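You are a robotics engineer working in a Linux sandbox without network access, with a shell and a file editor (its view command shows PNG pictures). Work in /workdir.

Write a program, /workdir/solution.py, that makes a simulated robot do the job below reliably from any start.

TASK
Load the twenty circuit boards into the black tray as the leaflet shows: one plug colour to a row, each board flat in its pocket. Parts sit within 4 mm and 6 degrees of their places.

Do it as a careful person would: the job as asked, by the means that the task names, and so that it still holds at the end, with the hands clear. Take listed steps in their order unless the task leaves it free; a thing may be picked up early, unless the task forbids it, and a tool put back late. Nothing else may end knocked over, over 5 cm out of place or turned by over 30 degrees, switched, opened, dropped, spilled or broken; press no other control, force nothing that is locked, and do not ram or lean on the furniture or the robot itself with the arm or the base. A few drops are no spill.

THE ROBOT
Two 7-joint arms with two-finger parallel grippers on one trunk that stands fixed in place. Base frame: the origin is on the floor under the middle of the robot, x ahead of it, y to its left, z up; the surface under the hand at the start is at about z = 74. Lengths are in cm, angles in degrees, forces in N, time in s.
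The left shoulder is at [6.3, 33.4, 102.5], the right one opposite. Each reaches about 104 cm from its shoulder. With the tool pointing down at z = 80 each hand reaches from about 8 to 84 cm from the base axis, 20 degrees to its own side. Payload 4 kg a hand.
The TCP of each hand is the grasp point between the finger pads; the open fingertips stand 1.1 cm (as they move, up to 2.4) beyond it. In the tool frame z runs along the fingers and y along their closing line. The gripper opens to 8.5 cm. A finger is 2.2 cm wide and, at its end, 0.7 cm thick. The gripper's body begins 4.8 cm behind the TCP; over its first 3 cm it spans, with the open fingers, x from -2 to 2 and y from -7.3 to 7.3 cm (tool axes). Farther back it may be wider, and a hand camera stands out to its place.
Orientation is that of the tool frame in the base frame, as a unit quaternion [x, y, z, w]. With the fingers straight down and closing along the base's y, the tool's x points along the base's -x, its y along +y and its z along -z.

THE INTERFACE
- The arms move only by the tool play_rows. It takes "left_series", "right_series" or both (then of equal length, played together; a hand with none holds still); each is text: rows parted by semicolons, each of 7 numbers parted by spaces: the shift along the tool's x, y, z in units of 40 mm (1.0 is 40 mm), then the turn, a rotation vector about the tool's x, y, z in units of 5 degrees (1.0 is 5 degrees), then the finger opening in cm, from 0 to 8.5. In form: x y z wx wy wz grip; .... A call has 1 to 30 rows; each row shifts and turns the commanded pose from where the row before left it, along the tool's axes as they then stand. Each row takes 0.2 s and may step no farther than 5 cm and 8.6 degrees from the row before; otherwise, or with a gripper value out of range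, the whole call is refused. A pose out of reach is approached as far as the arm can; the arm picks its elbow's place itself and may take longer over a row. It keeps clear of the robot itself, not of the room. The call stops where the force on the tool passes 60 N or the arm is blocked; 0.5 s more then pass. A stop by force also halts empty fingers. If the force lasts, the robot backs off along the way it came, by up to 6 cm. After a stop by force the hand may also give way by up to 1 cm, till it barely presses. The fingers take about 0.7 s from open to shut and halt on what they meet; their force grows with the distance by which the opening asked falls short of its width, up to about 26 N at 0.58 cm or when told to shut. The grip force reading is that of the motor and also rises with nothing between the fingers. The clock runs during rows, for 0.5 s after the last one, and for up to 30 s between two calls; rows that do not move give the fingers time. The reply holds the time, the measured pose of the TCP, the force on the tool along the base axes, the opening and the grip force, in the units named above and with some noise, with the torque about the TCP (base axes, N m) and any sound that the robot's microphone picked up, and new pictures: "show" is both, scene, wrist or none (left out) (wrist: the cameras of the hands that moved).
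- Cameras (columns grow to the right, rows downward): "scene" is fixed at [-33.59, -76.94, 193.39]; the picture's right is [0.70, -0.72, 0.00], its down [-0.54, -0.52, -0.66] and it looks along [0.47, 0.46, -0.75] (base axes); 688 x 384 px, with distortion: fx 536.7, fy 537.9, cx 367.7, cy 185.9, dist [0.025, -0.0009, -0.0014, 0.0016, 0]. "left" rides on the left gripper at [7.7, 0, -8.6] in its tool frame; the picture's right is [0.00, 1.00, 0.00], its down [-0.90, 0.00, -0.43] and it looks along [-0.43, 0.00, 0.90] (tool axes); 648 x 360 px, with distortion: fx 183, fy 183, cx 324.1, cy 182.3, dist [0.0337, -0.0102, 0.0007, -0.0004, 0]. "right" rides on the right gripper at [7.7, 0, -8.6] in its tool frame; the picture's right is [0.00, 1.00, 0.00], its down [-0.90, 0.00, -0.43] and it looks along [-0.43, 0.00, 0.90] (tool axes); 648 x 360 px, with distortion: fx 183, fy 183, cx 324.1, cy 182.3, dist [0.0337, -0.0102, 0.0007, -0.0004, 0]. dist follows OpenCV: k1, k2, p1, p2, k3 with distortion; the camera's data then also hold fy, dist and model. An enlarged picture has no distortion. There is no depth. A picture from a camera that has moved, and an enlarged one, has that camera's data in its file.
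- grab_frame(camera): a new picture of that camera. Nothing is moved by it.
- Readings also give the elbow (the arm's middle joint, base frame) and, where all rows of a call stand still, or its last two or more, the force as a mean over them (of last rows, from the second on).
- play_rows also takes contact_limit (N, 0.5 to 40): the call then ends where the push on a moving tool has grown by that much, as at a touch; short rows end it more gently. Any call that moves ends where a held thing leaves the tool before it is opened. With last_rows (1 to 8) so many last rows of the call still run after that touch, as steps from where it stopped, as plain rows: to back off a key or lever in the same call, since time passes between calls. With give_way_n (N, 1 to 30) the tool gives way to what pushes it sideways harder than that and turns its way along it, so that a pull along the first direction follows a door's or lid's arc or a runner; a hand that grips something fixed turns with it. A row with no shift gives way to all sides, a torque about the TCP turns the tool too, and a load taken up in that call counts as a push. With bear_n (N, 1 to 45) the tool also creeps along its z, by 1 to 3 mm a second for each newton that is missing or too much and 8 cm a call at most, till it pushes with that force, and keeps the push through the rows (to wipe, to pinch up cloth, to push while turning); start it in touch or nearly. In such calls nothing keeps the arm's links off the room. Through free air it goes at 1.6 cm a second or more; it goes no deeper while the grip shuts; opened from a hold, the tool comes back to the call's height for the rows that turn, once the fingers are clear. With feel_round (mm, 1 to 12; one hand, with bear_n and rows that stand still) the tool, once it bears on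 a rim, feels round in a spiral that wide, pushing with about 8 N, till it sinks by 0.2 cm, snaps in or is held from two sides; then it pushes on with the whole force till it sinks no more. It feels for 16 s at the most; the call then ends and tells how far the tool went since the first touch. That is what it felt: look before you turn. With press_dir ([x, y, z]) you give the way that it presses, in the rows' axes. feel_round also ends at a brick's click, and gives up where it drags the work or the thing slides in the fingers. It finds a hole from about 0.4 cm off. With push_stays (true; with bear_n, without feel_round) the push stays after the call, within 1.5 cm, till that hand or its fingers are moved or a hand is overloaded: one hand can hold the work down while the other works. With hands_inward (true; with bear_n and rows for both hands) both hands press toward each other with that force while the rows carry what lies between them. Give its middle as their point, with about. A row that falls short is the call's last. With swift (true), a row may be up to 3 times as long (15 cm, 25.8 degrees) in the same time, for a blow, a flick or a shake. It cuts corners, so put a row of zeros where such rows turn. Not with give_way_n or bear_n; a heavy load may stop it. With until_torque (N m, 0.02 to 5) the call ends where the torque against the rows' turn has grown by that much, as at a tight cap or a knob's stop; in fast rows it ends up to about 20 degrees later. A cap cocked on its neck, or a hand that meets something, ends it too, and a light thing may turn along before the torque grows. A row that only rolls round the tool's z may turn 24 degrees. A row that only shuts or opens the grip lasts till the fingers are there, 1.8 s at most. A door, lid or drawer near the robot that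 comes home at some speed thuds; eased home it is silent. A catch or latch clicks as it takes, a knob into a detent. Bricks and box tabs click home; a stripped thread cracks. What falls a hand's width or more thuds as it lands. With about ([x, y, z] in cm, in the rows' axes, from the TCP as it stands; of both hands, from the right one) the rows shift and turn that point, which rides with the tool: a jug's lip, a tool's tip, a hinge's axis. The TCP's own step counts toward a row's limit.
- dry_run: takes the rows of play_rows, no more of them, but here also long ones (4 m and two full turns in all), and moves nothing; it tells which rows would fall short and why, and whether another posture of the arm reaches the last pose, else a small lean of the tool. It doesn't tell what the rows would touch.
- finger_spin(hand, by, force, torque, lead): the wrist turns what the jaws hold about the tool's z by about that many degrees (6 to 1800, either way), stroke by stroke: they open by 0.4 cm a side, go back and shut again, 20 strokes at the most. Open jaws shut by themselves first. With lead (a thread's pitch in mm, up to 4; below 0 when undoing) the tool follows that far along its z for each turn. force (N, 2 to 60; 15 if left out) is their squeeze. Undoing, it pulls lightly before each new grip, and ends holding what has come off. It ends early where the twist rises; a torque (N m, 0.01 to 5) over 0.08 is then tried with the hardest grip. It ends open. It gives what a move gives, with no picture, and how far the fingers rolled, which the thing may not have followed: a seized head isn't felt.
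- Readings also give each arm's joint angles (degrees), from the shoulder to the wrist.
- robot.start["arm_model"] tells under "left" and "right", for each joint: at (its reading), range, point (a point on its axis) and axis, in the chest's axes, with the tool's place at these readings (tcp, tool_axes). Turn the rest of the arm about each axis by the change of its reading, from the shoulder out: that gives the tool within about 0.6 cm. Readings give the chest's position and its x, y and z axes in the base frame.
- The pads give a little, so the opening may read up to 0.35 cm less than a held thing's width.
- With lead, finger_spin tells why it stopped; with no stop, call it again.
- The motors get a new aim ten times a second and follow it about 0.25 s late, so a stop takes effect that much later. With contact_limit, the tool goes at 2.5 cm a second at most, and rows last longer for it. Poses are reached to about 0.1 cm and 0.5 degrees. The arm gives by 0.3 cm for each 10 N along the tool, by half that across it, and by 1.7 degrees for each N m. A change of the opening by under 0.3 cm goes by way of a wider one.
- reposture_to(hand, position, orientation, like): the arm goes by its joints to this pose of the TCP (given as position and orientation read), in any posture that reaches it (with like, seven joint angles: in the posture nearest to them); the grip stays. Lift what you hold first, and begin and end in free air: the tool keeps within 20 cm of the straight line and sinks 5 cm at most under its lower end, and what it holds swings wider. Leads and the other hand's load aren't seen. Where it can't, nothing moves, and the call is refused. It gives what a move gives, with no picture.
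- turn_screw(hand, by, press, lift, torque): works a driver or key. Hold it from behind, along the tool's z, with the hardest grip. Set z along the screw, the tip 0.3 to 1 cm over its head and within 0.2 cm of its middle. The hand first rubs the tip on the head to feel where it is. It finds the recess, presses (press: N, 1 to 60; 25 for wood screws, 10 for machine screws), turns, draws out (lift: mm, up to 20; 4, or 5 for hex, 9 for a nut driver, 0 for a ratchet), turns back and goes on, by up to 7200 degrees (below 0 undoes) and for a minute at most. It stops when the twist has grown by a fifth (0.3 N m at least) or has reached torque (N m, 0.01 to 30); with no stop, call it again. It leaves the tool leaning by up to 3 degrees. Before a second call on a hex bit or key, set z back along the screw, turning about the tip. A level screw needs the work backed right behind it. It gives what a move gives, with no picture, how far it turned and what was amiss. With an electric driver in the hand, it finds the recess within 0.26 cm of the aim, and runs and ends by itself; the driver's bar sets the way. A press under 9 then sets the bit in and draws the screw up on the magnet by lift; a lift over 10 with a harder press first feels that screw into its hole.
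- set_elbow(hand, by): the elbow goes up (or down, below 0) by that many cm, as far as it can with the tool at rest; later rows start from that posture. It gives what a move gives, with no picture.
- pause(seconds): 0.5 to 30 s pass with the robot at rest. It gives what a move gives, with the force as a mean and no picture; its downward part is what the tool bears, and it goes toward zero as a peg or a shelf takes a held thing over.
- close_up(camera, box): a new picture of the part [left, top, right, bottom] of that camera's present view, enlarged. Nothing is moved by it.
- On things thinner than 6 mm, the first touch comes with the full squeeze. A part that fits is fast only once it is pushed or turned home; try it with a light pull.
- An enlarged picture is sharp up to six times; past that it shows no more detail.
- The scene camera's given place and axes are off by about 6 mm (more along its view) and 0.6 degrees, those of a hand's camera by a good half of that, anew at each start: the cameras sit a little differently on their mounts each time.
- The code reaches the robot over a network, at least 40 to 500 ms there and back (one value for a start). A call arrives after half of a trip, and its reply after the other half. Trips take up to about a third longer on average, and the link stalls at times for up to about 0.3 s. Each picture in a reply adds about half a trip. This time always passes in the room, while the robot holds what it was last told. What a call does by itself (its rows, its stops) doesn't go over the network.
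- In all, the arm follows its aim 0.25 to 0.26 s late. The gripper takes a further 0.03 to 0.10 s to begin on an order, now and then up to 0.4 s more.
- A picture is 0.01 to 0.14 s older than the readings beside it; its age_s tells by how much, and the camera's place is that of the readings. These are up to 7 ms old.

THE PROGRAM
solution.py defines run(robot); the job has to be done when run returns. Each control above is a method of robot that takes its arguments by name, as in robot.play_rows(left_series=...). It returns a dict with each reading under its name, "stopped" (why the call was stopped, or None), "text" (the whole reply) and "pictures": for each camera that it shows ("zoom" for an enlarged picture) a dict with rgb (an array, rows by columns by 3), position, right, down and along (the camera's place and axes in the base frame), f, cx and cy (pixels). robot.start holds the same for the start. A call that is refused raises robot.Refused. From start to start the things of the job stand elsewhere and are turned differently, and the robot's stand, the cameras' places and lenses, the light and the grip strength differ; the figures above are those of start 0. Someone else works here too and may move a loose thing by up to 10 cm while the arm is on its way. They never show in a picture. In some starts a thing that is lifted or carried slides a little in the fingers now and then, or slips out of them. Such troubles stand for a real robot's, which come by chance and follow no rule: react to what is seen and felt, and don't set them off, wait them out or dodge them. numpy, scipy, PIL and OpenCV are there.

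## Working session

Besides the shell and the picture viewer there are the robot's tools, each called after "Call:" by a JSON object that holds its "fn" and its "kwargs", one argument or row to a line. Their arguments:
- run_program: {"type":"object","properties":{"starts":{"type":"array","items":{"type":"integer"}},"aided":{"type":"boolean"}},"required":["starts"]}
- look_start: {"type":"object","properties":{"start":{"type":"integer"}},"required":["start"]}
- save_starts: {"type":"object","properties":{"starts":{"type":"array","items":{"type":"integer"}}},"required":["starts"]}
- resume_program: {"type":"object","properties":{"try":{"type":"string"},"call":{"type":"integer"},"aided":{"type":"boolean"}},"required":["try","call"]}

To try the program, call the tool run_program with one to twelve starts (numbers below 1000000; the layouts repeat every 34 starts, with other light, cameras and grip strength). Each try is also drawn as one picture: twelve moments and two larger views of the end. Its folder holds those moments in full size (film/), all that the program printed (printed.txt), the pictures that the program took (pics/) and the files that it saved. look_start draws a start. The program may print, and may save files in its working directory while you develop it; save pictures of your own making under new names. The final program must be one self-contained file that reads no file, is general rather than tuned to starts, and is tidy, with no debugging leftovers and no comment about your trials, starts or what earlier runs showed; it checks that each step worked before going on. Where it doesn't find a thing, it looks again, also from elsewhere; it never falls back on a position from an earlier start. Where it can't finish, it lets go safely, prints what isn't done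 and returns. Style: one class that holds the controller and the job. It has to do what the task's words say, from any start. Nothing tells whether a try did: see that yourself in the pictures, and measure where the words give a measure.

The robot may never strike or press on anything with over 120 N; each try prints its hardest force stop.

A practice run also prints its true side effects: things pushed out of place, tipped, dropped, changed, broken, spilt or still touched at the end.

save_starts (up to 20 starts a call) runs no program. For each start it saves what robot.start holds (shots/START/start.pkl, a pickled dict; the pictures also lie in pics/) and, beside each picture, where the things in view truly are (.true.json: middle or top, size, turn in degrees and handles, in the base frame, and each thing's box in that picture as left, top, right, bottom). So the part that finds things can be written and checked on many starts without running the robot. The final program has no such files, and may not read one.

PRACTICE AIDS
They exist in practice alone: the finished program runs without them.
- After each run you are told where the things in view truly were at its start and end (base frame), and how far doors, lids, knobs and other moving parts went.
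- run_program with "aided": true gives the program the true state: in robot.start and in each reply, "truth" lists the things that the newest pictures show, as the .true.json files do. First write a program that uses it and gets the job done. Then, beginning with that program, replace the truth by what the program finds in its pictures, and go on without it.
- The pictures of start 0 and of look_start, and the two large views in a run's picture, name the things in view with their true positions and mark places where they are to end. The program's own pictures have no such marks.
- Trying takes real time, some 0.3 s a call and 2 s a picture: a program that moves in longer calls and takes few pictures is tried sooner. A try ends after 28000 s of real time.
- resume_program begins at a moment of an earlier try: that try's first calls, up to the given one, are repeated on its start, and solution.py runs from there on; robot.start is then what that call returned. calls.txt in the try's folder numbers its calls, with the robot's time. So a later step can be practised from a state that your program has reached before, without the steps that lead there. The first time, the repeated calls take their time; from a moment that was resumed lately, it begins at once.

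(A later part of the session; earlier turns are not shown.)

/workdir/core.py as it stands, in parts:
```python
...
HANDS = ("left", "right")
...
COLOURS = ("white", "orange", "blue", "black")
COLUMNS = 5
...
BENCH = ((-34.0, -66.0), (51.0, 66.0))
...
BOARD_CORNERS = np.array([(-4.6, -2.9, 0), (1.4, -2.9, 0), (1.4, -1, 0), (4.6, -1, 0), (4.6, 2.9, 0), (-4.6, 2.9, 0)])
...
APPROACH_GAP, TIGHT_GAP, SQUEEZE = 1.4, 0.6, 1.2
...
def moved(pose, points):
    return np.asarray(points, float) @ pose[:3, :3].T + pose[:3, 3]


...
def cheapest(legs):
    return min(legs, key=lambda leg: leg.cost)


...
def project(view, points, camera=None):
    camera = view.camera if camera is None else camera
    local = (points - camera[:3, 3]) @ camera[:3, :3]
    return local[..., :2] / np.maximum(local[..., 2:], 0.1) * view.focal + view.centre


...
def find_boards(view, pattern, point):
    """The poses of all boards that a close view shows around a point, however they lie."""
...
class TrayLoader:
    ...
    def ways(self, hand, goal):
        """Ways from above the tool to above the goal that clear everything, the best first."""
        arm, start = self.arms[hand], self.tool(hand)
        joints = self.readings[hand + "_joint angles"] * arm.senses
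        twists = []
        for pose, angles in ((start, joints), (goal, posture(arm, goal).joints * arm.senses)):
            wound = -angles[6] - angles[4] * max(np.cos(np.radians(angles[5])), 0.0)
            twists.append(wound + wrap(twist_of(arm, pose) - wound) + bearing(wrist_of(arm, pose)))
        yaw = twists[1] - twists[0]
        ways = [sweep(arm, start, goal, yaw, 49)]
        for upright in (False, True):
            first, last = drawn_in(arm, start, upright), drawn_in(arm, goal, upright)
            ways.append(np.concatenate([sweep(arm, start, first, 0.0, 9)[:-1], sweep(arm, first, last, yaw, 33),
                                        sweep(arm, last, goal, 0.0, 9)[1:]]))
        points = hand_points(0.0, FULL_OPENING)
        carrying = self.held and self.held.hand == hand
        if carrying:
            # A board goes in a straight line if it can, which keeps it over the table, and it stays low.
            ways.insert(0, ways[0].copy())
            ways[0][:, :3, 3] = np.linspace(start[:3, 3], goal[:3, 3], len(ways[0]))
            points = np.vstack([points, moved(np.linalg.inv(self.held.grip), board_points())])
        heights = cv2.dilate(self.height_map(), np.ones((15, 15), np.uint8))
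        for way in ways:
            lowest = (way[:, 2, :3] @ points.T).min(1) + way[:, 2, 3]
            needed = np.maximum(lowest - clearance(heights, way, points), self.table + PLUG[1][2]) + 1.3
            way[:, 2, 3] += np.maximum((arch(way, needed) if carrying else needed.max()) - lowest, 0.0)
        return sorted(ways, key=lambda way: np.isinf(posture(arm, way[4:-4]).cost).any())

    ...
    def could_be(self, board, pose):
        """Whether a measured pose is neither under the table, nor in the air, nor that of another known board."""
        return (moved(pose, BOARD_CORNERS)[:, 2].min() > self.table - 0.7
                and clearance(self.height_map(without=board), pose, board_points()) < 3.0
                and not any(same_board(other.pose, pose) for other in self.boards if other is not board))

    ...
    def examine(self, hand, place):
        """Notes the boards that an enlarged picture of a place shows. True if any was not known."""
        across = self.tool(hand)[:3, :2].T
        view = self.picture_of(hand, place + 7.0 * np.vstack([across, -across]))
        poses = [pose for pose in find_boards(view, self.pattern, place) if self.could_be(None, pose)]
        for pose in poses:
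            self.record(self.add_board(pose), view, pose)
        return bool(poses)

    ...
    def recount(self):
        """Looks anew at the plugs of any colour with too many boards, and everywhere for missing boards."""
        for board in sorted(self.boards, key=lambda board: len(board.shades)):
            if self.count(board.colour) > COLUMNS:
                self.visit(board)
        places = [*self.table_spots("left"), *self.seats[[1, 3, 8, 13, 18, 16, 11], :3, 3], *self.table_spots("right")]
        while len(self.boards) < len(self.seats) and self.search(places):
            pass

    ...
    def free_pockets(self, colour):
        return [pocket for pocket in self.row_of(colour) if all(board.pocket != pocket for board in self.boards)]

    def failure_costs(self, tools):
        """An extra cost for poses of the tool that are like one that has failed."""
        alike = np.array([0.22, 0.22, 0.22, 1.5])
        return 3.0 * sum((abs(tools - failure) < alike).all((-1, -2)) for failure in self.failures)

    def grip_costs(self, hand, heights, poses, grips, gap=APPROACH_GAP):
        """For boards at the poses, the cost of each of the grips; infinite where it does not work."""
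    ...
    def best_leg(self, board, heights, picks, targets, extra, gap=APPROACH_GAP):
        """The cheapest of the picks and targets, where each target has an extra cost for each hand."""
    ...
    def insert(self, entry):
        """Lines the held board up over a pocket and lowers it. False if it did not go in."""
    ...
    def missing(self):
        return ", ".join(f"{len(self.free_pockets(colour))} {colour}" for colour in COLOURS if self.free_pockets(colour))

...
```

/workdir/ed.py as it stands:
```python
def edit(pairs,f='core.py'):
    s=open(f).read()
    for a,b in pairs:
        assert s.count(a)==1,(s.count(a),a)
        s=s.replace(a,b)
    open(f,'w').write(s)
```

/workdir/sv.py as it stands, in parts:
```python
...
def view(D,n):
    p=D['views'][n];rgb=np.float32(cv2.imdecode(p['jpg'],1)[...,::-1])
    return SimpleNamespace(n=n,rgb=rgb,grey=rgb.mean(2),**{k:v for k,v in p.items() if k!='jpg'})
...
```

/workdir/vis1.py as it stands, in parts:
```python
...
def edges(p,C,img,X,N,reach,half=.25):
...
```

```bash
cd /workdir && sed -n 1200,1504p core.py; cat build.py; cat exp2.py; cat ed.py; cat odd.py
```

```text
    def best_leg(self, board, heights, picks, targets, extra, gap=APPROACH_GAP):
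        """The cheapest of the picks and targets, where each target has an extra cost for each hand."""
        legs = [SimpleNamespace(cost=np.inf)]
        for hand, added in zip(HANDS, np.broadcast_to(extra, (len(HANDS), len(targets)))):
            costs, gaps = picks[hand]
            grips = np.flatnonzero(np.isfinite(costs))
            if len(grips) and len(targets):
                kinds, kind_of = np.unique(self.grips.kind[grips], return_inverse=True)
                total = self.grip_costs(hand, heights, targets, kinds, gap)[:, kind_of] + costs[grips] + added[:, None]
                index, choice = np.unravel_index(total.argmin(), total.shape)
                legs.append(SimpleNamespace(cost=total.min(), board=board, hand=hand, grip=grips[choice],
                                            gap=gaps[grips[choice]], target=targets[index], to_pocket=False))
        return cheapest(legs)

    def plan(self, board):
        """The next leg for a board: a hand, a grip, and a pocket or else a place to lay it down."""
        heights, plain, picks = self.height_map(without=board), self.grips.plain, {}
        for hand in HANDS:
            roomy, tight = (self.grip_costs(hand, heights, board.pose, slice(None), gap) for gap in (APPROACH_GAP, TIGHT_GAP))
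            picks[hand] = np.minimum(roomy, tight + 4.0), np.where(np.isfinite(roomy), APPROACH_GAP, TIGHT_GAP)
        entries = self.entries(heights, board.colour)
        if not len(entries):
            return SimpleNamespace(cost=np.inf)
        order = 0.7 * np.arange(len(entries))
        leg = self.best_leg(board, heights, picks, entries, [order, order[::-1]], TIGHT_GAP)
        leg.to_pocket = True
        if leg.cost > 4.5:
            places = self.resting_places(heights, on_deck=True)
            onward = np.min([self.grip_costs(hand, heights, places, plain)
                             + self.grip_costs(hand, heights, entries, plain, TIGHT_GAP).min(0) for hand in HANDS], (0, 2))
            leg = cheapest([leg, self.best_leg(board, heights, picks, places, onward + 3.0)])
        if leg.cost > 9.0 and board.pose[2, 2] < 0.95:
            leg = cheapest([leg, self.plan_turn(board, heights, picks)])
        return leg

    def plan_turn(self, board, heights, picks):
        """A leg that sets a board on an edge from which it tips face up, or else takes it, lying as
        it does, to where there is room for that."""
        places = self.resting_places(heights, on_deck=False)
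        distances = np.linalg.norm(places[:, :3, 3] - board.pose[:3, 3], axis=1) / 20
        for angle in (25.0, 42.0, 58.0):
            targets = (places[:, None] @ tipped_poses(angle)).reshape(-1, 4, 4)
            leg = self.best_leg(board, heights, picks, targets, np.repeat(distances, 4))
            if np.isfinite(leg.cost):
                return leg
        lying = turn(2, -bearing(board.pose[:3, 0])) @ shift(*-board.pose[:3, 3]) @ board.pose
        targets = places @ raised(lying, -moved(lying, board_points())[:, 2].min())
        turning = np.flatnonzero((self.grips.pose[:, 2, 2] < 0.6) & ((lying @ self.grips.pose)[:, 2, 2] < -0.3))
        onward = np.min([self.grip_costs(hand, heights, targets, turning) + 8 * self.grips.pose[turning, 2, 2]
                         for hand in HANDS], (0, 2))
        return self.best_leg(board, heights, picks, targets, onward + distances)

    def plan_push(self, board):
        """A stroke of shut fingers against the plug of a board that no grip suits, toward open room."""
        heights, plug, points = self.height_map(without=board), moved(board.pose, PLUG).mean(0), hand_points(0.0, 0.0)
        ways = turn(2, np.arange(0.0, 360.0, 15.0))
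        around = (moved(board.pose, board_points()) + 2.5 * ways[::3, None, :3, 0]).reshape(-1, 3)
        crowding = (height_over(heights, around + 4.0 * ways[:, None, :3, 0]) < -0.2).mean(1)
        ends = moved(np.linalg.inv(self.tray), plug + 5.0 * ways[:, :3, 0])
        useful = (crowding < 0.9 * (height_over(heights, around) < -0.2).mean()) & inside(ends, BENCH, -7.0)
        if not (useful.any() and len(self.entries(heights, board.colour))):
            return SimpleNamespace(cost=np.inf)
        choices = itertools.product(np.flatnonzero(useful), (-1, 0, 1), range(0, 360, 30), range(-40, 41, 20))
        way, aside, yaw, lean = np.array(list(choices)).T
        along, up = np.linspace(-3.8, 2.2, 5)[:, None], FINGER_HALF * abs(np.sin(np.radians(lean))) - 0.4
        tools = (shift(*plug) @ ways[way] @ shift(along, aside, up) @ turn(2, yaw) @ turn(1, lean) @ DOWN
                 @ shift(0.0, 0.0, -fingertip(0.0)))
        gaps = np.minimum(clearance(self.height_map(), tools[0], points), clearance(heights, tools, points).min(0))
        cost = np.where(gaps < 0.1, np.inf, 50 * crowding[way] + abs(aside) + abs(lean) / 100)
        strokes = []
        for hand in HANDS:
            total = cost + self.failure_costs(tools[0]) + posture(self.arms[hand], tools[[0, -1]]).cost.max(0) / 3
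            start, end = tools[[0, -1], total.argmin()]
            strokes.append(SimpleNamespace(cost=total.min(), board=board, hand=hand, grip=None, start=start, end=end))
        return cheapest(strokes)

    # -------- handling

    def holding(self):
        held = self.held
        return -0.6 < self.readings[held.hand + "_opening"] - held.width < 0.7

    def held_pose(self):
        return self.tool(self.held.hand) @ np.linalg.inv(self.held.grip)

    def measure_held(self):
        """Finds how the board sits in the fingers, if the grip shows it to the camera. False if it is not there."""
        held = self.held
        if not (self.holding() and held.in_view):
            return self.holding()
        tool, view = self.tool(held.hand), self.picture_of_board(held.hand, self.held_pose())
        pivot = shift(0.0, 0.0, fingertip(held.width) - 0.5)
        for swing in (0.0, 25.0, -25.0, 50.0, -50.0):
            guess = tool @ pivot @ turn(1, swing) @ np.linalg.inv(held.grip @ pivot)
            pose = fit_board(view, self.pattern, guess)
            if pose is not None and np.linalg.norm(moved(pose, PLUG).mean(0) - (tool @ pivot)[:3, 3]) < 2.2:
                held.grip = np.linalg.inv(pose) @ tool
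                return True
        return False

    def standoff(self, pose, direction):
        """How far the tool has to back off from a pose along a direction before it can open wide."""
        distances = np.arange(4.0, 14.0, 0.5)
        poses = shift(*np.outer(direction, distances)) @ pose
        clear = clearance(self.height_map(), poses, hand_points(0.0, FULL_OPENING)) > 0.7
        return distances[np.argmax(clear) if clear.any() else -1]

    def reach_for(self, leg):
        """Brings the open fingers round the board. False if the leg has to be planned anew."""
        hand, board, grip = leg.hand, leg.board, self.grips.pose[leg.grip]
        expected, colour, goal = board.pose, board.colour, board.pose @ grip
        back = board.pose[:3, 2] if board.pose[2, 2] > 0.95 else -goal[:3, 2]
        distance = self.standoff(goal, back)
        if not self.go(hand, shift(*distance * back) @ goal):
            self.failures.append(goal)
            return False
        if self.grips.kind[leg.grip] in self.grips.plain and not self.find_again(hand, board):
            self.failures.append(goal)
            return False
        if board.colour != colour or board.pocket is not None or not near(expected, board.pose, 0.8, 8.0):
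            return False
        goal = board.pose @ grip
        self.set_fingers(hand, self.grips.width[leg.grip] + leg.gap)
        if (self.settle(hand, shift(*(distance - 2.2) * back) @ goal, [(0.0, 0.0, 2.0)], 0.15)
                and (self.feel_to(hand, goal) or near(self.tool(hand), goal, 0.3, 2.0))):
            return True
        self.failures.append(goal)
        self.back_off(hand, back)
        self.visit(board)
        self.search([goal[:3, 3]])
        return False

    def pick(self, leg):
        """Grips a board and lifts it. False if the leg has to be planned anew."""
        hand, board, width = leg.hand, leg.board, self.grips.width[leg.grip]
        if not self.reach_for(leg):
            return False
        self.set_fingers(hand, max(width - SQUEEZE, 0.0))
        self.forget(board)
        start = self.tool(hand)
        self.held = SimpleNamespace(board=board, hand=hand, width=width, grip=np.linalg.inv(board.pose) @ start,
                                    in_view=self.grips.kind[leg.grip] in self.grips.plain)
        place = between(self.tray, board.pose)[:2]
        outward = np.sign(place) * (abs(place) > RIM_INNER)
        if self.holding() and outward.any() and self.over_tray(moved(board.pose, board_points()), 0.5).any():
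            # The rim overhangs the tray's wall: come out from under it first.
            self.straight(hand, shift(*self.tray[:3, :3] @ np.r_[1.8 * outward, 0.5]) @ start, 1.0)
        if self.holding() and self.straight(hand, raised(self.tool(hand), 3.0), 1.5) and self.measure_held():
            return True
        self.failures.append(start)
        if self.holding():
            self.feel_to(hand, raised(self.tool(hand), start[2, 3] - self.tool(hand)[2, 3]))
        self.release(leg.gap)
        return False

    def push(self, stroke):
        hand, start = stroke.hand, stroke.start
        if self.go(hand, raised(start, self.standoff(start, UP))):
            self.set_fingers(hand, 0.0)
            if self.feel_to(hand, start):
                self.feel_to(hand, stroke.end)
                self.straight(hand, shift(*(start - stroke.end)[:3, 3] / 10) @ self.tool(hand))
            self.back_off(hand, UP)
        self.failures.append(start)
        self.visit(stroke.board)

    def insert(self, entry):
        """Lines the held board up over a pocket and lowers it. False if it did not go in."""
        held, hand, deck = self.held, self.held.hand, self.tray[2, 3]
        if not (self.go(hand, raised(entry, 4.0) @ held.grip) and self.measure_held()):
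            return False
        goal = entry @ held.grip
        level = raised(goal, deck - entry[2, 3])
        if not (self.straight(hand, raised(level, 1.3))
                and self.settle(hand, raised(level, 0.4), moved(np.linalg.inv(held.grip), BOARD_CORNERS), 0.09)):
            return False
        gap = clearance(self.height_map(), goal, hand_points(held.width, held.width + TIGHT_GAP))
        self.feel_to(hand, raised(goal, max(0.15 - gap, 0.05 - ENTRY_HEIGHT)))
        return self.measure_held() and moved(self.held_pose(), BOARD_CORNERS)[:, 2].max() < deck - 0.2

    def lay_down(self, pose):
        """Sets the held board down gently at a pose. False if it did not get there."""
        hand = self.held.hand
        if not self.go(hand, raised(pose, 3.0) @ self.held.grip):
            return False
        self.measure_held()
        goal = pose @ self.held.grip
        if self.holding() and self.straight(hand, raised(goal, 1.5)):
            self.feel_to(hand, goal)
        return self.holding()

    def deliver(self, leg):
        """Carries the held board to the leg's target and lets go of it there, or else takes it back."""
        hand, held, origin = leg.hand, self.held, leg.board.pose
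        for x, y in ((0.0, 0.0), (0.0, 0.0), (-0.12, 0.12), (0.12, -0.12), (-0.12, -0.12), (0.12, 0.12)):
            target = leg.target @ shift(x, y, 0.0)
            done = self.insert(target) if leg.to_pocket else self.lay_down(target)
            if done or not self.holding():
                break
        else:
            self.failures.append(leg.target @ self.grips.pose[self.grips.kind[leg.grip]])
            self.lay_down(origin)
        if self.holding():
            self.release(TIGHT_GAP if leg.to_pocket else APPROACH_GAP)
            return
        last = self.held_pose()[:3, 3]
        self.held = None
        self.back_off(hand, UP)
        self.search(np.linspace(last, origin[:3, 3], int(np.linalg.norm(last - origin[:3, 3]) / 16) + 2))

    def back_off(self, hand, direction):
        self.straight(hand, shift(*self.standoff(self.tool(hand), direction) * direction) @ self.tool(hand))
        self.set_fingers(hand, FULL_OPENING)

    def release(self, gap):
        """Lets go, backs off and looks where the board has come to rest."""
        hand, board = self.held.hand, self.held.board
        if self.holding():
            board.pose = self.held_pose()
        self.set_fingers(hand, min(max(self.held.width, self.readings[hand + "_opening"]) + gap, FULL_OPENING))
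        self.held = None
        self.boards.append(board)
        self.back_off(hand, UP)
        if not self.is_seated(hand, board):
            self.visit(board)

    # -------- the job

    def next_leg(self, colour):
        """A leg, or else a push, for a loose board of a colour, or None. Boards that lie on something go first."""
        def rank(board):
            place = board.pose[:3, 3]
            failures = sum(np.linalg.norm(failure[:3, 3] - place) < 7.0 for failure in self.failures)
            return failures // 3, place[2] < self.table + 0.4, self.nearest_hand(place) in self.parked, place[0]

        loose = sorted((board for board in self.boards if board.colour == colour and board.pocket is None), key=rank)
        legs = itertools.chain(map(self.plan, loose), map(self.plan_push, loose))
        return next((leg for leg in legs if np.isfinite(leg.cost)), None)

    def load_row(self, colour):
        for _ in range(8 * COLUMNS):
            leg = self.next_leg(colour)
            if leg is None and self.count(colour) < COLUMNS:
                self.recount()
                leg = self.next_leg(colour)
            if leg is None:
                return
            if leg.grip is None:
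                self.push(leg)
            elif self.pick(leg):
                self.deliver(leg)

    def check_tray(self):
        """Looks at every loaded board once more."""
        for colour in COLOURS:
            middle = self.seats[self.row_of(colour), :3, 3].mean(0)
            hand = self.nearest_hand(middle)
            row = [board for board in self.boards if board.pocket in self.row_of(colour)]
            if row and self.face(hand, middle, 24.0, -bearing(middle - self.arms[hand].shoulder)):
                row = [board for board in row if not self.is_seated(hand, board)]
            for board in row:
                self.visit(board)

    def missing(self):
        return ", ".join(f"{len(self.free_pockets(colour))} {colour}" for colour in COLOURS if self.free_pockets(colour))

    def work(self):
        if not self.find_tray():
            print("The tray was not found.")
            return
        self.survey()
        if not self.learn_boards():
            print("No board was recognised.")
            return
        for _ in range(3):
            self.recount()
            for colour in COLOURS:
                self.load_row(colour)
            self.check_tray()
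            if not self.missing():
                return

    def finish(self):
        """Sets down whatever is still held, right where it is, and takes both hands clear."""
        if self.held:
            hand = self.held.hand
            self.feel_to(hand, raised(self.tool(hand), self.table - self.held_pose()[2, 3]))
            self.set_fingers(hand, self.held.width + TIGHT_GAP)
            self.held = None
            self.back_off(hand, UP)
        for hand in HANDS:
            self.park(hand)

    def run(self):
        for stage in (self.work, self.finish):
            try:
                stage()
            except self.robot.Refused as refusal:
                print(f"The robot refused a call: {refusal}")
        missing = self.missing()
        print(f"Not done. Boards missing from their rows: {missing}." if missing else "All twenty boards sit in their pockets.")


def run(robot):
    TrayLoader(robot).run()
import sys
lim=sys.argv[1] if len(sys.argv)>1 else '200'
s=open('core.py').read()
open('solution.py','w').write(s if lim=='final' else s+open('dev.py').read().replace('__LIMIT__',lim))

class Dev(Dev):
    rng = None; drop = False; drops = 0; cut = None; last = None
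    def deliver(self, leg):
        if self.rng is None: self.rng = np.random.default_rng(int(abs(self.readings["left_force"][0]) * 10 + self.tray[0, 3] * 1000))
        seated = sum(b.pocket is not None for b in self.boards)
        self.drop = leg.to_pocket and seated != self.last and self.rng.random() < 0.7
        self.last = seated
        return super().deliver(leg)
    def rows(self, hand, poses):
        rows = super().rows(hand, poses)
        if self.cut is not None:
            rows = [r if i < self.cut else r.rsplit(" ", 1)[0] + " %.2f" % (self.held.width + 1.0) for i, r in enumerate(rows)]
        return rows
    def follow(self, hand, poses, **o):
        if self.drop and self.held and self.held.hand == hand and len(poses) > 12:
            self.drop = False; self.drops += 1
            y = np.array([abs(between(self.tray, p @ np.linalg.inv(self.held.grip))[1]) for p in poses])
            k = int(np.argmin(abs(y - self.rng.uniform(19, 29)))) if self.rng.random() < 0.65 else int(self.rng.integers(2, len(poses) - 1))
            log("DROP", k, len(poses), show(poses[k] @ np.linalg.inv(self.held.grip)))
            self.cut = min(k + 1, len(poses) - 1)
            super().follow(hand, poses[:k + 5]); self.cut = None
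            self.opening[hand] = self.held.width + 1.0
            return False
        return super().follow(hand, poses, **o)
    def finish(self):
        print("drops", self.drops); super().finish()
def edit(pairs,f='core.py'):
    s=open(f).read()
    for a,b in pairs:
        assert s.count(a)==1,(s.count(a),a)
        s=s.replace(a,b)
    open(f,'w').write(s)
import sys,re
for d in sys.argv[1:]:
    L=open(d+'/log.txt').read().split('\n');print('==',d,'boards',sum(l.strip().startswith('board <') for l in L),'maxF',max(max(abs(float(x)) for x in m.split()) for l in L for m in re.findall(r' F \[(.*?)\]',l)))
    for i,l in enumerate(L):
        if re.search(r'False|STOP|REFUSED|EXTRA|TEXT|=reposture|set_elbow|^ *search|^ *inspect|^ *visit|cinf|Traceback|plan_turn',l) and not re.search(r'^ *(travel|=plan leg|deliver|pick leg)',l):
            l=re.sub(r' q \[.*?\]','',l.strip());l=re.sub(r'; the commanded.*','',l);l=re.sub(' +',' ',l)
            print(i+1,l[:170])
```

```bash
cd /workdir && cp core.py core_v4.py && cat dev.py && ls runs | tail -20 && python3 ev.py 015_start13 0 0 2>/dev/null | head -5; cat ev.py
```

```text
# ======================================================================= development wrapper
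import pickle, time, traceback, functools
np.set_printoptions(precision=2, suppress=True, linewidth=200)
LIMIT = __LIMIT__

def show(v):
    if isinstance(v, np.ndarray) and v.shape == (4, 4):
        if v[2, 2] < -0.2:
            return "T(%.2f %.2f %.2f y%.1f t%.1f)" % (*v[:3, 3], yaw_of(v @ DOWN), arccos(-v[2, 2]))
        return "P(%.2f %.2f %.2f y%.1f t%.1f)" % (*v[:3, 3], yaw_of(v), arccos(v[2, 2]))
    if isinstance(v, np.ndarray):
        return " ".join(str(v).split()) if v.size < 9 else "arr%s" % (v.shape,)
    if isinstance(v, SimpleNamespace):
        if hasattr(v, "rgb"):
            return "view%d" % v.n
        if hasattr(v, "colour"):
            return "<%s %s pk=%s>" % (v.colour, show(v.pose), v.pocket)
        if hasattr(v, "end"):
            return "push<c%.1f %s %s %s -> %s>" % (v.cost, show(v.board), v.hand, show(v.start), show(v.end))
        if hasattr(v, "target"):
            return "leg<c%.1f %s %s g%d(side%d lean%d var%d) -> %s pk=%s>" % (v.cost, show(v.board), v.hand, v.grip, v.grip % 92 // 23, (v.grip % 23 - 11) * 5, v.grip // 92, show(v.target), v.to_pocket)
        return "ns cinf"
    if isinstance(v, (list, tuple)):
        return "[" + ",".join(map(show, v)) + "]" if len(v) < 5 else "list%d" % len(v)
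        return "dict"
    if isinstance(v, (float, np.floating)):
        return "%.2f" % v
    return str(v)

LOG = open("log.txt", "w")
DEPTH = [0]
def log(*a):
    LOG.write("  " * DEPTH[0] + " ".join(map(str, a)) + "\n"); LOG.flush()

class Spy:
    def __init__(s, robot):
        s.r = robot; s.start = robot.start; s.Refused = robot.Refused; s.n = 0; s.t = 0.0; s.fmax = 0
    def __getattr__(s, name):
        def call(**kw):
            s.n += 1
            try:
                rep = getattr(s.r, name)(**kw)
            except s.Refused as e:
                log("#%d %s REFUSED %s" % (s.n, name, e)); raise
            if name == "dry_run":
                if "fall short" in rep["text"]: log("#%d dry_run" % s.n, rep["text"][:260].replace("\n", " "))
            elif name not in ("close_up", "grab_frame"):
                h = kw.get("hand") or ("left" if "left_series" in kw else "right")
                s.t = rep["time_s"]
                rows = kw.get(h + "_series", "")
                log("#%d t%.1f %s %s rows%d" % (s.n, s.t, name, h, rows.count(";") + 1), np.array(rep[h + "_position"]), "F", np.array(rep[h + "_force"]), "o", rep[h + "_opening"], "g", rep[h + "_grasp_force"],
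                    "q", np.round(rep[h + "_joint angles"]).astype(int), "STOP " + str(rep["stopped"]) if rep["stopped"] else "",
                    *["EXTRA %s=%s" % (k, v) for k, v in rep.items() if k not in s.start and "joints allow" not in k and "mean force" not in k and k != "truth"])
                for line in rep["text"].split("\n"):
                    if line.split(":")[0] not in rep and line.strip(): log("   TEXT", line[:300])
            return rep
        return call

def traced(f):
    @functools.wraps(f)
    def g(self, *a, **k):
        log(f.__name__, *map(show, a), *["%s=%s" % (x, show(y)) for x, y in k.items()])
        DEPTH[0] += 1
        try:
            r = f(self, *a, **k)
        finally:
            DEPTH[0] -= 1
        extra = show(a[1]) if f.__name__ == "measure" else ""
        if f.__name__ == "measure" and r and a[1].colour and self.over_tray(a[1].pose[:3, 3]):
            d = min((between(s, a[1].pose) for s in self.seats), key=lambda d: np.hypot(*d[:2])); extra += " seat " + str(d)
        if f.__name__ == "measure_held" and r:
            extra = show(self.tool(self.held.hand) @ np.linalg.inv(self.held.grip)) + " dgrip " + str(between(np.linalg.inv(self.g0), np.linalg.inv(self.held.grip)))
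        log("=" + f.__name__, show(r), extra)
        return r
    return g

class Done(Exception): pass

_distinct = distinct
def distinct(view, fits):
    r = _distinct(view, fits); log("fits view%d" % view.n, [int(f[0]) for f in fits], *map(show, r)); return r
_shades = plug_shades
def plug_shades(view, pose):
    r = _shades(view, pose)
    if r is not None: SHADES.append((view.n, pose, r))
    return r
SHADES = []

class Dev(TrayLoader):
    views = []; picks = 0
    def picture(self, hand, box=CLEAR_VIEW):
        v = super().picture(hand, box); v.n = len(self.views)
        self.views.append(dict(hand=hand, jpg=cv2.imencode(".jpg", np.uint8(v.rgb[..., ::-1]), [1, 95])[1], given=v.given, camera=v.camera, focal=v.focal, centre=v.centre, tool=self.tool(hand), call=self.robot.n))
        return v
    def measure_held(self, *a, **k):
        self.g0 = self.held.grip
        return super().measure_held(*a, **k)
    def pick(self, leg):
        self.picks += 1
        if self.picks > LIMIT: raise Done()
        return super().pick(leg)
    def learn_boards(self):
        for b in self.boards: log("board", show(b), "%.2f" % b.score)
        log("tray", show(self.tray), [between(np.eye(4), m) for m in self.mounts.values()], show(self.easels))
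        p = self.robot.start["pictures"]["scene"]; cam = shift(*p["position"]); cam[:3, :3] = np.c_[p["right"], p["down"], p["along"]]
        px = project(SimpleNamespace(camera=cam, focal=p["f"], centre=np.array([p["cx"], p["cy"]])), moved(self.easels[0], [(0, 21, 0), (0, -21, 0), (14, 21, 27), (14, -21, 27)]))
        try: cv2.imwrite("leaflet.png", self.robot.close_up(camera="scene", box=[int(x) for x in (*np.clip(px.min(0), 0, 9999), *np.minimum(px.max(0), p["rgb"].shape[1::-1]))])["pictures"]["zoom"]["rgb"][..., ::-1])
        except Exception as e: log(e)
        return super().learn_boards()

for _n in "travel reposture find_tray survey learn_boards measure search inspect strays plan plan_turn plan_push push measure_held pick insert lay_down deliver release load_row check_tray settle feel_to recount visit".split():
    if hasattr(Dev, _n): setattr(Dev, _n, traced(getattr(Dev, _n)))

def run(robot):
    spy = Spy(robot); job = Dev(spy); t0 = time.time(); c0 = time.process_time()
    try:
        job.run()
    except Done:
        print("limit")
    except Exception:
        print(traceback.format_exc()[-500:]); log(traceback.format_exc())
    for b in job.boards: log("end", show(b), "" if b.pocket is None else between(job.seats[b.pocket], b.pose))
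    pickle.dump(dict(views=job.views, tray=job.tray, mounts=job.mounts, pattern=job.pattern, boards=job.boards, easels=job.easels, shades=SHADES), open("dev.pkl", "wb"))
    print("picks", job.picks, "calls", spy.n, "pics", len(job.views), "sim %.0f real %.0f cpu %.0f" % (spy.t, time.time() - t0, time.process_time() - c0))
012_start0
012_start3
013_start1
013_start12
013_start16
013_start2
013_start22
013_start4
013_start7
013_start8
014_start10
014_start11
014_start5
014_start6
014_start9
015_start13
015_start14
015_start15
015_start17
015_start18
import sys,re
d=sys.argv[1];a,b=int(sys.argv[2]),int(sys.argv[3]);pat=sys.argv[4] if len(sys.argv)>4 else r'DROP|STOP|^ *fits|^ *pick |=pick False|^ *push|^ *search|=search|^ *inspect|=inspect False|^ *recount|^ *visit|cinf|=measure False|=measure_held False|^ *load_row|=insert False'
L=open('runs/'+d+'/log.txt').read().split('\n')
for i,l in enumerate(L[a:b],a+1):
    if re.search(pat,l):
        l=re.sub(r' q \[.*?\]','',l.strip());l=re.sub(r'; the commanded.*','',l);l=re.sub(' +',' ',l);l=l.replace(' pk=None','').replace('stopped in ','').replace('the force on the tool changed by as much as was asked','touch')
        l=re.sub(r'\[([\d, ]{20,})\]',lambda m:str(sorted(set(map(int,m.group(1).split(','))))[::-1][:5]),l);l=re.sub(r'(\d\.\d)\d',r'\1',l)
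        print(i,l[:190])
```

```bash
cd /workdir && cat > e1.py <<'EOF'
from ed import edit
edit([
('''def distinct(view, fits):
    """The best pose for each board among the fits that have enough support."""
    poses, shapes = [], []
    for support, pose in sorted(fits, key=lambda fit: -fit[0]):
        shape = project(view, moved(pose, BOARD_CORNERS))
        if support >= 8 and all(abs(shape - other).mean() > 0.15 * np.ptp(other, axis=0).max() for other in shapes):
            poses.append(pose)
            shapes.append(shape)
    return poses
''','''def look_alike(view, one, other):
    """Whether boards at two poses have about the same outline in a view."""
    first, second = (project(view, moved(pose, BOARD_CORNERS)) for pose in (one, other))
    return abs(first - second).mean() < 0.15 * np.ptp(first, axis=0).max()


def distinct(view, fits):
    """The best pose for each board among the fits that have enough support."""
    poses = []
    for support, pose in sorted(fits, key=lambda fit: -fit[0]):
        if support >= 8 and not any(look_alike(view, better, pose) for better in poses):
            poses.append(pose)
    return poses
'''),
('''            # A board goes in a straight line if it can, which keeps it over the table, and it stays low.
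            ways.insert(0, ways[0].copy())
            ways[0][:, :3, 3] = np.linspace(start[:3, 3], goal[:3, 3], len(ways[0]))
''','''            # A board goes in a straight line if it can. It stays low, and away from the bench's edges.
            ways.insert(0, ways[0].copy())
            ways[0][:, :3, 3] = np.linspace(start[:3, 3], goal[:3, 3], len(ways[0]))
            for way in ways:
                places = moved(np.linalg.inv(self.tray), way[:, :3, 3])[:, :2]
                bounds = np.vstack([np.add(BENCH, [[12.0], [-12.0]]), places[[0, -1]]])
                way[:, :2, 3] += (places.clip(bounds.min(0), bounds.max(0)) - places) @ self.tray[:2, :2].T
'''),
('''        poses = [pose for pose in find_boards(view, self.pattern, place) if self.could_be(None, pose)]
''','''        poses = [pose for pose in find_boards(view, self.pattern, place)
                 if self.could_be(None, pose) and not any(look_alike(view, pose, known.pose) for known in self.boards)]
'''),
('''        """Looks anew at the plugs of any colour with too many boards, and everywhere for missing boards."""
        for board in sorted(self.boards, key=lambda board: len(board.shades)):
            if self.count(board.colour) > COLUMNS:
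''','''        """Looks anew at boards that lie oddly or are too many for their colour, and everywhere for missing ones."""
        for board in sorted(self.boards, key=lambda board: len(board.shades)):
            if (board.pocket is None and board.pose[2, 3] > self.table + 0.4) or self.count(board.colour) > COLUMNS:
'''),
('''        """An extra cost for poses of the tool that are like one that has failed."""
        alike = np.array([0.22, 0.22, 0.22, 1.5])
        return 3.0 * sum((abs(tools - failure) < alike).all((-1, -2)) for failure in self.failures)
''','''        """An extra cost for poses of the tool that are like one that has failed; infinite after three failures."""
        alike = np.array([0.22, 0.22, 0.22, 1.5])
        count = sum((abs(tools - failure) < alike).all((-1, -2)) for failure in self.failures)
        return np.where(count < 3, 3.0 * count, np.inf)
'''),
('''            if leg is None and self.count(colour) < COLUMNS:
''','''            if leg is None and self.free_pockets(colour):
'''),
('''        for _ in range(3):
            self.recount()
''','''        for _ in range(3):
            self.failures = []
            self.recount()
'''),
])
EOF
python3 e1.py && python3 build.py 300 && python3 -c "import ast;ast.parse(open('solution.py').read())" && awk 'length>120{print FILENAME": "FNR": "length}' core.py
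```

```text
core.py: 1228: 126
core.py: 1239: 123
core.py: 1474: 121
core.py: 1511: 128
```

```bash
cd /workdir && cat > e2.py <<'EOF'
from ed import edit
edit([
('''            roomy, tight = (self.grip_costs(hand, heights, board.pose, slice(None), gap) for gap in (APPROACH_GAP, TIGHT_GAP))
''','''            roomy = self.grip_costs(hand, heights, board.pose, slice(None))
            tight = self.grip_costs(hand, heights, board.pose, slice(None), TIGHT_GAP)
'''),
('''            onward = np.min([self.grip_costs(hand, heights, places, plain)
                             + self.grip_costs(hand, heights, entries, plain, TIGHT_GAP).min(0) for hand in HANDS], (0, 2))
            leg = cheapest([leg, self.best_leg(board, heights, picks, places, onward + 3.0)])
''','''            onward = [self.grip_costs(hand, heights, places, plain)
                      + self.grip_costs(hand, heights, entries, plain, TIGHT_GAP).min(0) for hand in HANDS]
            leg = cheapest([leg, self.best_leg(board, heights, picks, places, np.min(onward, (0, 2)) + 3.0)])
'''),
('''        return ", ".join(f"{len(self.free_pockets(colour))} {colour}" for colour in COLOURS if self.free_pockets(colour))
''','''        counts = {colour: len(self.free_pockets(colour)) for colour in COLOURS}
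        return ", ".join(f"{count} {colour}" for colour, count in counts.items() if count)
'''),
('''        missing = self.missing()
        print(f"Not done. Boards missing from their rows: {missing}." if missing else "All twenty boards sit in their pockets.")
''','''        if self.missing():
            print(f"Not done. Boards missing from their rows: {self.missing()}.")
        else:
            print("All twenty boards sit in their pockets.")
'''),
])
EOF
python3 e2.py && python3 build.py 300 && python3 -c "import solution" && awk 'length>120{print FILENAME": "FNR": "length}' core.py; nproc; df -h /workdir | tail -1
```

```text
2
/dev/vda        252G  4.0G   78G   5% /
```

Call:
{"fn": "run_program", "kwargs": {
  "starts": [19,20,21,23,24,25,26]
}}

```text
start 19: the program ran to its end; ended at 866 s after 585 calls; force stops 0; side effects: none; picture: runs/016_start19/film.png
truly, at the start (base frame, cm): white-plug board middle [71.3, -53.6, 75.1], turned 175.0 degrees; white-plug board middle [49.5, -22.9, 75.1], turned 168.0 degrees; white-plug board middle [35.8, -24.2, 75.1], turned -37.0 degrees; white-plug board middle [72.3, 54.7, 75.1], turned -91.0 degrees; white-plug board middle [60.5, -49.0, 75.1], turned 110.0 degrees; orange-plug board middle [74.5, -27.7, 75.1], turned 55.0 degrees; orange-plug board middle [35.4, 34.4, 75.1], turned -99.0 degrees; orange-plug board middle [45.8, 33.4, 75.1], turned -2.0 degrees; orange-plug board middle [32.9, 63.0, 75.1], turned 105.0 degrees; orange-plug board middle [46.4, -51.9, 75.1], turned 140.0 degrees; blue-plug board middle [46.5, 62.6, 75.2], turned -31.0 degrees; blue-plug board middle [62.2, -26.8, 75.2], turned -74.0 degrees; blue-plug board middle [54.9, 47.9, 75.2], turned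 -162.0 degrees; blue-plug board middle [72.2, -38.8, 75.2], turned 105.0 degrees; blue-plug board middle [47.3, -38.5, 75.2], turned 13.0 degrees; black-plug board middle [34.4, -48.5, 75.2], turned -83.0 degrees
truly, at the end (base frame, cm): white-plug board middle [76.9, 5.0, 78.2], turned -90.0 degrees; white-plug board middle [77.0, -9.7, 78.2], turned -90.0 degrees; white-plug board middle [76.8, 12.4, 78.2], turned -90.0 degrees; white-plug board middle [76.9, 19.9, 78.2], turned -90.0 degrees; white-plug board middle [76.9, -2.3, 78.2], turned -90.0 degrees; orange-plug board middle [65.7, -2.4, 78.2], turned -89.0 degrees; orange-plug board middle [65.5, 12.5, 78.2], turned -90.0 degrees; orange-plug board middle [65.7, 5.1, 78.2], turned -90.0 degrees; orange-plug board middle [65.7, 19.9, 78.2], turned -90.0 degrees; orange-plug board middle [65.8, -9.7, 78.2], turned -90.0 degrees; blue-plug board middle [54.4, 19.8, 78.3], turned -90.0 degrees; blue-plug board middle [54.5, -2.3, 78.3], turned -91.0 degrees; blue-plug board middle [54.4, 12.5, 78.3], turned -90.0 degrees; blue-plug board middle [54.5, 5.0, 78.3], turned -90.0 degrees; blue-plug board middle [54.6, -9.8, 78.3], turned -90.0 degrees; black-plug board middle [43.3, -9.8, 78.3], turned -90.0 degrees
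All twenty boards sit in their pockets.
picks 20 calls 585 pics 153 sim 866 real 553 cpu 44

start 20: the program ran to its end; ended at 914 s after 637 calls; force stops 0; side effects: none; picture: runs/016_start20/film.png
truly, at the start (base frame, cm): white-plug board middle [53.2, -56.4, 75.1], turned -8.0 degrees; white-plug board middle [43.5, -52.8, 75.1], turned -23.0 degrees; white-plug board middle [27.7, -31.4, 75.1], turned 131.0 degrees; white-plug board middle [64.5, 31.5, 75.1], turned -102.0 degrees; white-plug board middle [54.5, -43.9, 75.1], turned -83.0 degrees; orange-plug board middle [66.8, -29.8, 75.1], turned -82.0 degrees; orange-plug board middle [27.0, 29.8, 75.1], turned 140.0 degrees; orange-plug board middle [44.6, 31.2, 75.1], turned 48.0 degrees; orange-plug board middle [36.2, 60.2, 75.1], turned 94.0 degrees; orange-plug board middle [68.0, -55.5, 75.1], turned 52.0 degrees; blue-plug board middle [71.7, 44.9, 75.2], turned 168.0 degrees; blue-plug board middle [42.5, -25.9, 75.2], turned 84.0 degrees; blue-plug board middle [50.8, 57.3, 75.2], turned 34.0 degrees; blue-plug board middle [53.9, -31.1, 75.2], turned -165.0 degrees; blue-plug board middle [28.7, -43.6, 75.2], turned 34.0 degrees; black-plug board middle [30.0, -59.1, 75.2], turned -86.0 degrees
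truly, at the end (base frame, cm): white-plug board middle [71.9, -7.3, 78.2], turned -90.0 degrees; white-plug board middle [71.9, -14.8, 78.2], turned -90.0 degrees; white-plug board middle [71.8, 7.3, 78.2], turned -90.0 degrees; white-plug board middle [71.8, 14.7, 78.2], turned -90.0 degrees; white-plug board middle [72.0, -0.1, 78.2], turned -90.0 degrees; orange-plug board middle [60.8, -14.8, 78.2], turned -90.0 degrees; orange-plug board middle [60.6, 0.0, 78.2], turned -90.0 degrees; orange-plug board middle [60.6, 7.4, 78.2], turned -90.0 degrees; orange-plug board middle [60.6, 14.8, 78.2], turned -90.0 degrees; orange-plug board middle [60.8, -7.5, 78.2], turned -90.0 degrees; blue-plug board middle [49.4, 7.3, 78.3], turned -90.0 degrees; blue-plug board middle [49.7, -7.2, 78.3], turned -90.0 degrees; blue-plug board middle [49.4, 14.6, 78.3], turned -90.0 degrees; blue-plug board middle [49.6, -14.8, 78.3], turned -90.0 degrees; blue-plug board middle [49.4, 0.0, 78.3], turned -90.0 degrees; black-plug board middle [38.4, -14.7, 78.3], turned -90.0 degrees
All twenty boards sit in their pockets.
picks 24 calls 637 pics 164 sim 914 real 583 cpu 48

start 21: the program ran to its end; ended at 1054 s after 706 calls; force stops 0; side effects: none; picture: runs/016_start21/film.png
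truly, at the start (base frame, cm): white-plug board middle [65.8, -55.2, 75.1], turned -61.0 degrees; white-plug board middle [81.2, -44.2, 75.1], turned -116.0 degrees; white-plug board middle [40.0, -29.3, 75.1], turned -145.0 degrees; white-plug board middle [71.5, 28.3, 75.1], turned -168.0 degrees; white-plug board middle [68.3, -44.7, 75.1], turned 94.0 degrees; orange-plug board middle [80.4, -32.4, 75.1], turned -89.0 degrees; orange-plug board middle [39.2, 32.4, 75.1], turned -177.0 degrees; orange-plug board middle [58.6, 29.5, 75.1], turned 67.0 degrees; orange-plug board middle [39.1, 56.9, 75.1], turned -168.0 degrees; orange-plug board middle [41.3, -54.7, 75.1], turned -149.0 degrees; blue-plug board middle [51.4, 58.0, 75.2], turned -97.0 degrees; blue-plug board middle [67.4, -33.6, 75.2], turned -58.0 degrees; blue-plug board middle [70.0, 58.4, 75.2], turned 152.0 degrees; blue-plug board middle [52.8, -53.3, 75.2], turned 0.0 degrees; blue-plug board middle [43.0, -41.9, 75.2], turned 4.0 degrees; black-plug board middle [53.2, -37.4, 75.2], turned -124.0 degrees
truly, at the end (base frame, cm): white-plug board middle [81.9, -14.7, 78.2], turned -90.0 degrees; white-plug board middle [82.0, 0.0, 78.2], turned -90.0 degrees; white-plug board middle [81.9, 7.3, 78.2], turned -91.0 degrees; white-plug board middle [81.8, 14.8, 78.2], turned -90.0 degrees; white-plug board middle [81.9, -7.4, 78.2], turned -90.0 degrees; orange-plug board middle [70.8, -7.4, 78.2], turned -90.0 degrees; orange-plug board middle [70.6, 7.4, 78.2], turned -90.0 degrees; orange-plug board middle [70.5, 0.1, 78.2], turned -90.0 degrees; orange-plug board middle [70.6, 14.6, 78.2], turned -89.0 degrees; orange-plug board middle [70.9, -14.6, 78.2], turned -91.0 degrees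; blue-plug board middle [59.4, 14.8, 78.3], turned -90.0 degrees; blue-plug board middle [59.6, 0.0, 78.3], turned -90.0 degrees; blue-plug board middle [59.4, 7.2, 78.3], turned -90.0 degrees; blue-plug board middle [59.4, -7.3, 78.3], turned -90.0 degrees; blue-plug board middle [59.6, -14.7, 78.3], turned -90.0 degrees; black-plug board middle [48.3, -14.6, 78.3], turned -90.0 degrees
All twenty boards sit in their pockets.
picks 26 calls 706 pics 180 sim 1054 real 662 cpu 60

start 23: the program ran to its end; ended at 914 s after 642 calls; force stops 0; side effects: none; picture: runs/016_start23/film.png
truly, at the start (base frame, cm): white-plug board middle [65.0, -58.1, 75.1], turned -106.0 degrees; white-plug board middle [44.0, -37.8, 75.1], turned -15.0 degrees; white-plug board middle [27.0, -58.6, 75.1], turned -69.0 degrees; white-plug board middle [74.3, 20.7, 75.1], turned 91.0 degrees; white-plug board middle [38.3, -55.6, 75.1], turned 173.0 degrees; orange-plug board middle [69.4, -34.7, 75.1], turned 90.0 degrees; orange-plug board middle [35.2, 31.8, 75.1], turned 162.0 degrees; orange-plug board middle [50.7, 26.5, 75.1], turned -103.0 degrees; orange-plug board middle [30.4, 53.1, 75.1], turned 102.0 degrees; orange-plug board middle [70.8, -47.4, 75.1], turned 58.0 degrees; blue-plug board middle [43.6, 56.0, 75.2], turned 94.0 degrees; blue-plug board middle [56.2, -32.8, 75.2], turned -19.0 degrees; blue-plug board middle [73.1, 51.7, 75.2], turned -69.0 degrees; blue-plug board middle [57.9, -46.8, 75.2], turned 23.0 degrees; blue-plug board middle [27.8, -35.9, 75.2], turned 31.0 degrees; black-plug board middle [52.2, -61.6, 75.2], turned 152.0 degrees
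truly, at the end (base frame, cm): white-plug board middle [72.0, 2.3, 78.2], turned -90.0 degrees; white-plug board middle [72.1, -5.1, 78.2], turned -90.0 degrees; white-plug board middle [71.9, -19.7, 78.2], turned -90.0 degrees; white-plug board middle [72.0, 9.7, 78.2], turned -90.0 degrees; white-plug board middle [72.0, -12.4, 78.2], turned -90.0 degrees; orange-plug board middle [60.7, -19.8, 78.2], turned -90.0 degrees; orange-plug board middle [60.8, -5.0, 78.2], turned -90.0 degrees; orange-plug board middle [60.7, 2.4, 78.2], turned -90.0 degrees; orange-plug board middle [60.8, 9.7, 78.2], turned -90.0 degrees; orange-plug board middle [60.8, -12.5, 78.2], turned -91.0 degrees; blue-plug board middle [49.5, 9.7, 78.3], turned -91.0 degrees; blue-plug board middle [49.6, -19.8, 78.3], turned -90.0 degrees; blue-plug board middle [49.5, 2.5, 78.3], turned -90.0 degrees; blue-plug board middle [49.7, -12.3, 78.3], turned -90.0 degrees; blue-plug board middle [49.5, -4.9, 78.3], turned -90.0 degrees; black-plug board middle [38.5, -19.8, 78.3], turned -90.0 degrees
All twenty boards sit in their pockets.
picks 22 calls 642 pics 161 sim 914 real 557 cpu 47

start 24: the program ran to its end; ended at 1789 s after 1126 calls; force stops 0; side effects: none; picture: runs/016_start24/film.png
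truly, at the start (base frame, cm): white-plug board middle [62.1, -55.7, 75.1], turned 131.0 degrees; white-plug board middle [45.6, -25.8, 75.1], turned 166.0 degrees; white-plug board middle [30.5, -23.1, 75.1], turned 148.0 degrees; white-plug board middle [66.8, 35.9, 75.1], turned 1.0 degrees; white-plug board middle [39.0, -36.8, 75.1], turned 106.0 degrees; orange-plug board middle [70.3, -25.5, 75.1], turned 66.0 degrees; orange-plug board middle [30.2, 32.3, 75.1], turned 3.0 degrees; orange-plug board middle [40.6, 33.4, 75.1], turned -52.0 degrees; orange-plug board middle [31.6, 61.9, 75.1], turned 161.0 degrees; orange-plug board middle [45.2, -48.1, 75.1], turned -89.0 degrees; blue-plug board middle [46.7, 58.7, 75.2], turned -78.0 degrees; blue-plug board middle [57.3, -25.1, 75.2], turned 104.0 degrees; blue-plug board middle [59.8, 65.3, 75.2], turned 81.0 degrees; blue-plug board middle [60.4, -38.1, 75.2], turned 165.0 degrees; blue-plug board middle [26.3, -37.5, 75.2], turned -146.0 degrees; black-plug board middle [28.9, -50.8, 75.2], turned 38.0 degrees
truly, at the end (base frame, cm): white-plug board middle [72.1, 4.7, 78.2], turned -90.0 degrees; white-plug board middle [72.0, -2.8, 78.2], turned -90.0 degrees; white-plug board middle [72.0, 12.1, 78.2], turned -90.0 degrees; white-plug board middle [71.9, 19.7, 78.2], turned -90.0 degrees; white-plug board middle [72.0, -10.0, 78.2], turned -90.0 degrees; orange-plug board middle [60.8, -2.6, 78.2], turned -89.0 degrees; orange-plug board middle [60.9, 4.7, 78.2], turned -91.0 degrees; orange-plug board middle [60.7, 12.1, 78.2], turned -90.0 degrees; orange-plug board middle [60.7, 19.4, 78.2], turned -89.0 degrees; orange-plug board middle [60.8, -10.0, 78.2], turned -90.0 degrees; blue-plug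 board middle [49.5, 19.5, 78.3], turned -90.0 degrees; blue-plug board middle [49.6, -2.3, 78.3], turned -90.0 degrees; blue-plug board middle [49.6, 12.3, 78.3], turned -90.0 degrees; blue-plug board middle [49.6, -9.7, 78.3], turned -90.0 degrees; blue-plug board middle [49.4, 4.9, 78.3], turned -90.0 degrees; black-plug board middle [38.4, -9.7, 78.3], turned -90.0 degrees
Not done. Boards missing from their rows: 2 orange.
picks 36 calls 1126 pics 305 sim 1789 real 1030 cpu 95

start 25: the program ran to its end; ended at 1008 s after 613 calls; force stops 0; side effects: none; picture: runs/016_start25/film.png
truly, at the start (base frame, cm): white-plug board middle [72.2, -27.5, 75.1], turned -23.0 degrees; white-plug board middle [39.5, -21.9, 75.1], turned -73.0 degrees; white-plug board middle [26.7, -23.3, 75.1], turned -164.0 degrees; white-plug board middle [57.0, 33.8, 75.1], turned -26.0 degrees; white-plug board middle [42.8, -35.3, 75.1], turned 130.0 degrees; orange-plug board middle [57.5, -27.8, 75.1], turned 56.0 degrees; orange-plug board middle [28.7, 39.2, 75.1], turned -39.0 degrees; orange-plug board middle [41.6, 35.0, 75.1], turned -158.0 degrees; orange-plug board middle [31.1, 61.0, 75.1], turned -118.0 degrees; orange-plug board middle [43.7, -48.5, 75.1], turned -168.0 degrees; blue-plug board middle [47.9, 64.4, 75.2], turned -161.0 degrees; blue-plug board middle [62.1, -53.8, 75.2], turned 138.0 degrees; blue-plug board middle [66.6, 59.5, 75.2], turned 113.0 degrees; blue-plug board middle [59.5, -40.1, 75.2], turned 139.0 degrees; blue-plug board middle [26.4, -38.8, 75.2], turned 117.0 degrees; black-plug board middle [28.7, -54.2, 75.2], turned -110.0 degrees
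truly, at the end (base frame, cm): white-plug board middle [71.9, 5.1, 78.2], turned -90.0 degrees; white-plug board middle [72.0, -9.7, 78.2], turned -90.0 degrees; white-plug board middle [72.0, 12.4, 78.2], turned -90.0 degrees; white-plug board middle [71.8, 19.8, 78.2], turned -90.0 degrees; white-plug board middle [71.9, -2.3, 78.2], turned -90.0 degrees; orange-plug board middle [60.6, -2.3, 78.2], turned -90.0 degrees; orange-plug board middle [60.5, 4.9, 78.2], turned -90.0 degrees; orange-plug board middle [60.7, 12.5, 78.2], turned -90.0 degrees; orange-plug board middle [60.7, 19.7, 78.2], turned -90.0 degrees; orange-plug board middle [60.7, -9.7, 78.2], turned -90.0 degrees; blue-plug board middle [49.6, 19.7, 78.3], turned -90.0 degrees; blue-plug board middle [49.5, -2.4, 78.3], turned -90.0 degrees; blue-plug board middle [49.6, 12.3, 78.3], turned -90.0 degrees; blue-plug board middle [49.4, -9.6, 78.3], turned -90.0 degrees; blue-plug board middle [49.4, 5.0, 78.3], turned -90.0 degrees; black-plug board middle [38.3, -9.7, 78.3], turned -91.0 degrees
All twenty boards sit in their pockets.
picks 22 calls 613 pics 160 sim 1008 real 614 cpu 48

start 26: the program ran to its end; ended at 1087 s after 638 calls; force stops 0; side effects: none; picture: runs/016_start26/film.png
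truly, at the start (base frame, cm): white-plug board middle [75.1, -56.8, 75.1], turned -113.0 degrees; white-plug board middle [56.4, -30.2, 75.1], turned -93.0 degrees; white-plug board middle [43.0, -28.5, 75.1], turned -167.0 degrees; white-plug board middle [73.6, 30.6, 75.1], turned -27.0 degrees; white-plug board middle [56.2, -43.0, 75.1], turned -6.0 degrees; orange-plug board middle [80.0, -44.2, 75.1], turned -5.0 degrees; orange-plug board middle [34.9, 56.5, 75.1], turned -171.0 degrees; orange-plug board middle [53.9, 28.4, 75.1], turned 37.0 degrees; orange-plug board middle [56.8, 56.9, 75.1], turned 126.0 degrees; orange-plug board middle [55.1, -57.0, 75.1], turned 48.0 degrees; blue-plug board middle [73.4, 44.3, 75.2], turned -20.0 degrees; blue-plug board middle [75.6, -28.3, 75.2], turned -1.0 degrees; blue-plug board middle [71.8, 56.4, 75.2], turned -123.0 degrees; blue-plug board middle [66.9, -45.2, 75.2], turned 157.0 degrees; blue-plug board middle [37.8, -44.0, 75.2], turned 23.0 degrees; black-plug board middle [41.0, -63.1, 75.2], turned -88.0 degrees
truly, at the end (base frame, cm): white-plug board middle [82.1, 0.1, 78.2], turned -89.0 degrees; white-plug board middle [81.9, 7.4, 78.2], turned -90.0 degrees; white-plug board middle [82.1, -14.7, 78.2], turned -90.0 degrees; white-plug board middle [81.9, 14.8, 78.2], turned -90.0 degrees; white-plug board middle [82.1, -7.3, 78.2], turned -89.0 degrees; orange-plug board middle [70.8, -7.3, 78.2], turned -90.0 degrees; orange-plug board middle [70.7, 14.7, 78.2], turned -90.0 degrees; orange-plug board middle [70.5, 7.4, 78.2], turned -90.0 degrees; orange-plug board middle [70.8, 0.0, 78.2], turned -90.0 degrees; orange-plug board middle [70.8, -14.7, 78.2], turned -90.0 degrees; blue-plug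 board middle [59.5, 7.4, 78.3], turned -89.0 degrees; blue-plug board middle [59.7, 0.1, 78.3], turned -90.0 degrees; blue-plug board middle [59.5, 14.8, 78.3], turned -90.0 degrees; blue-plug board middle [59.6, -7.4, 78.3], turned -89.0 degrees; blue-plug board middle [59.6, -14.7, 78.3], turned -90.0 degrees; black-plug board middle [48.5, -14.6, 78.3], turned -90.0 degrees
All twenty boards sit in their pockets.
picks 23 calls 638 pics 164 sim 1086 real 625 cpu 46
```

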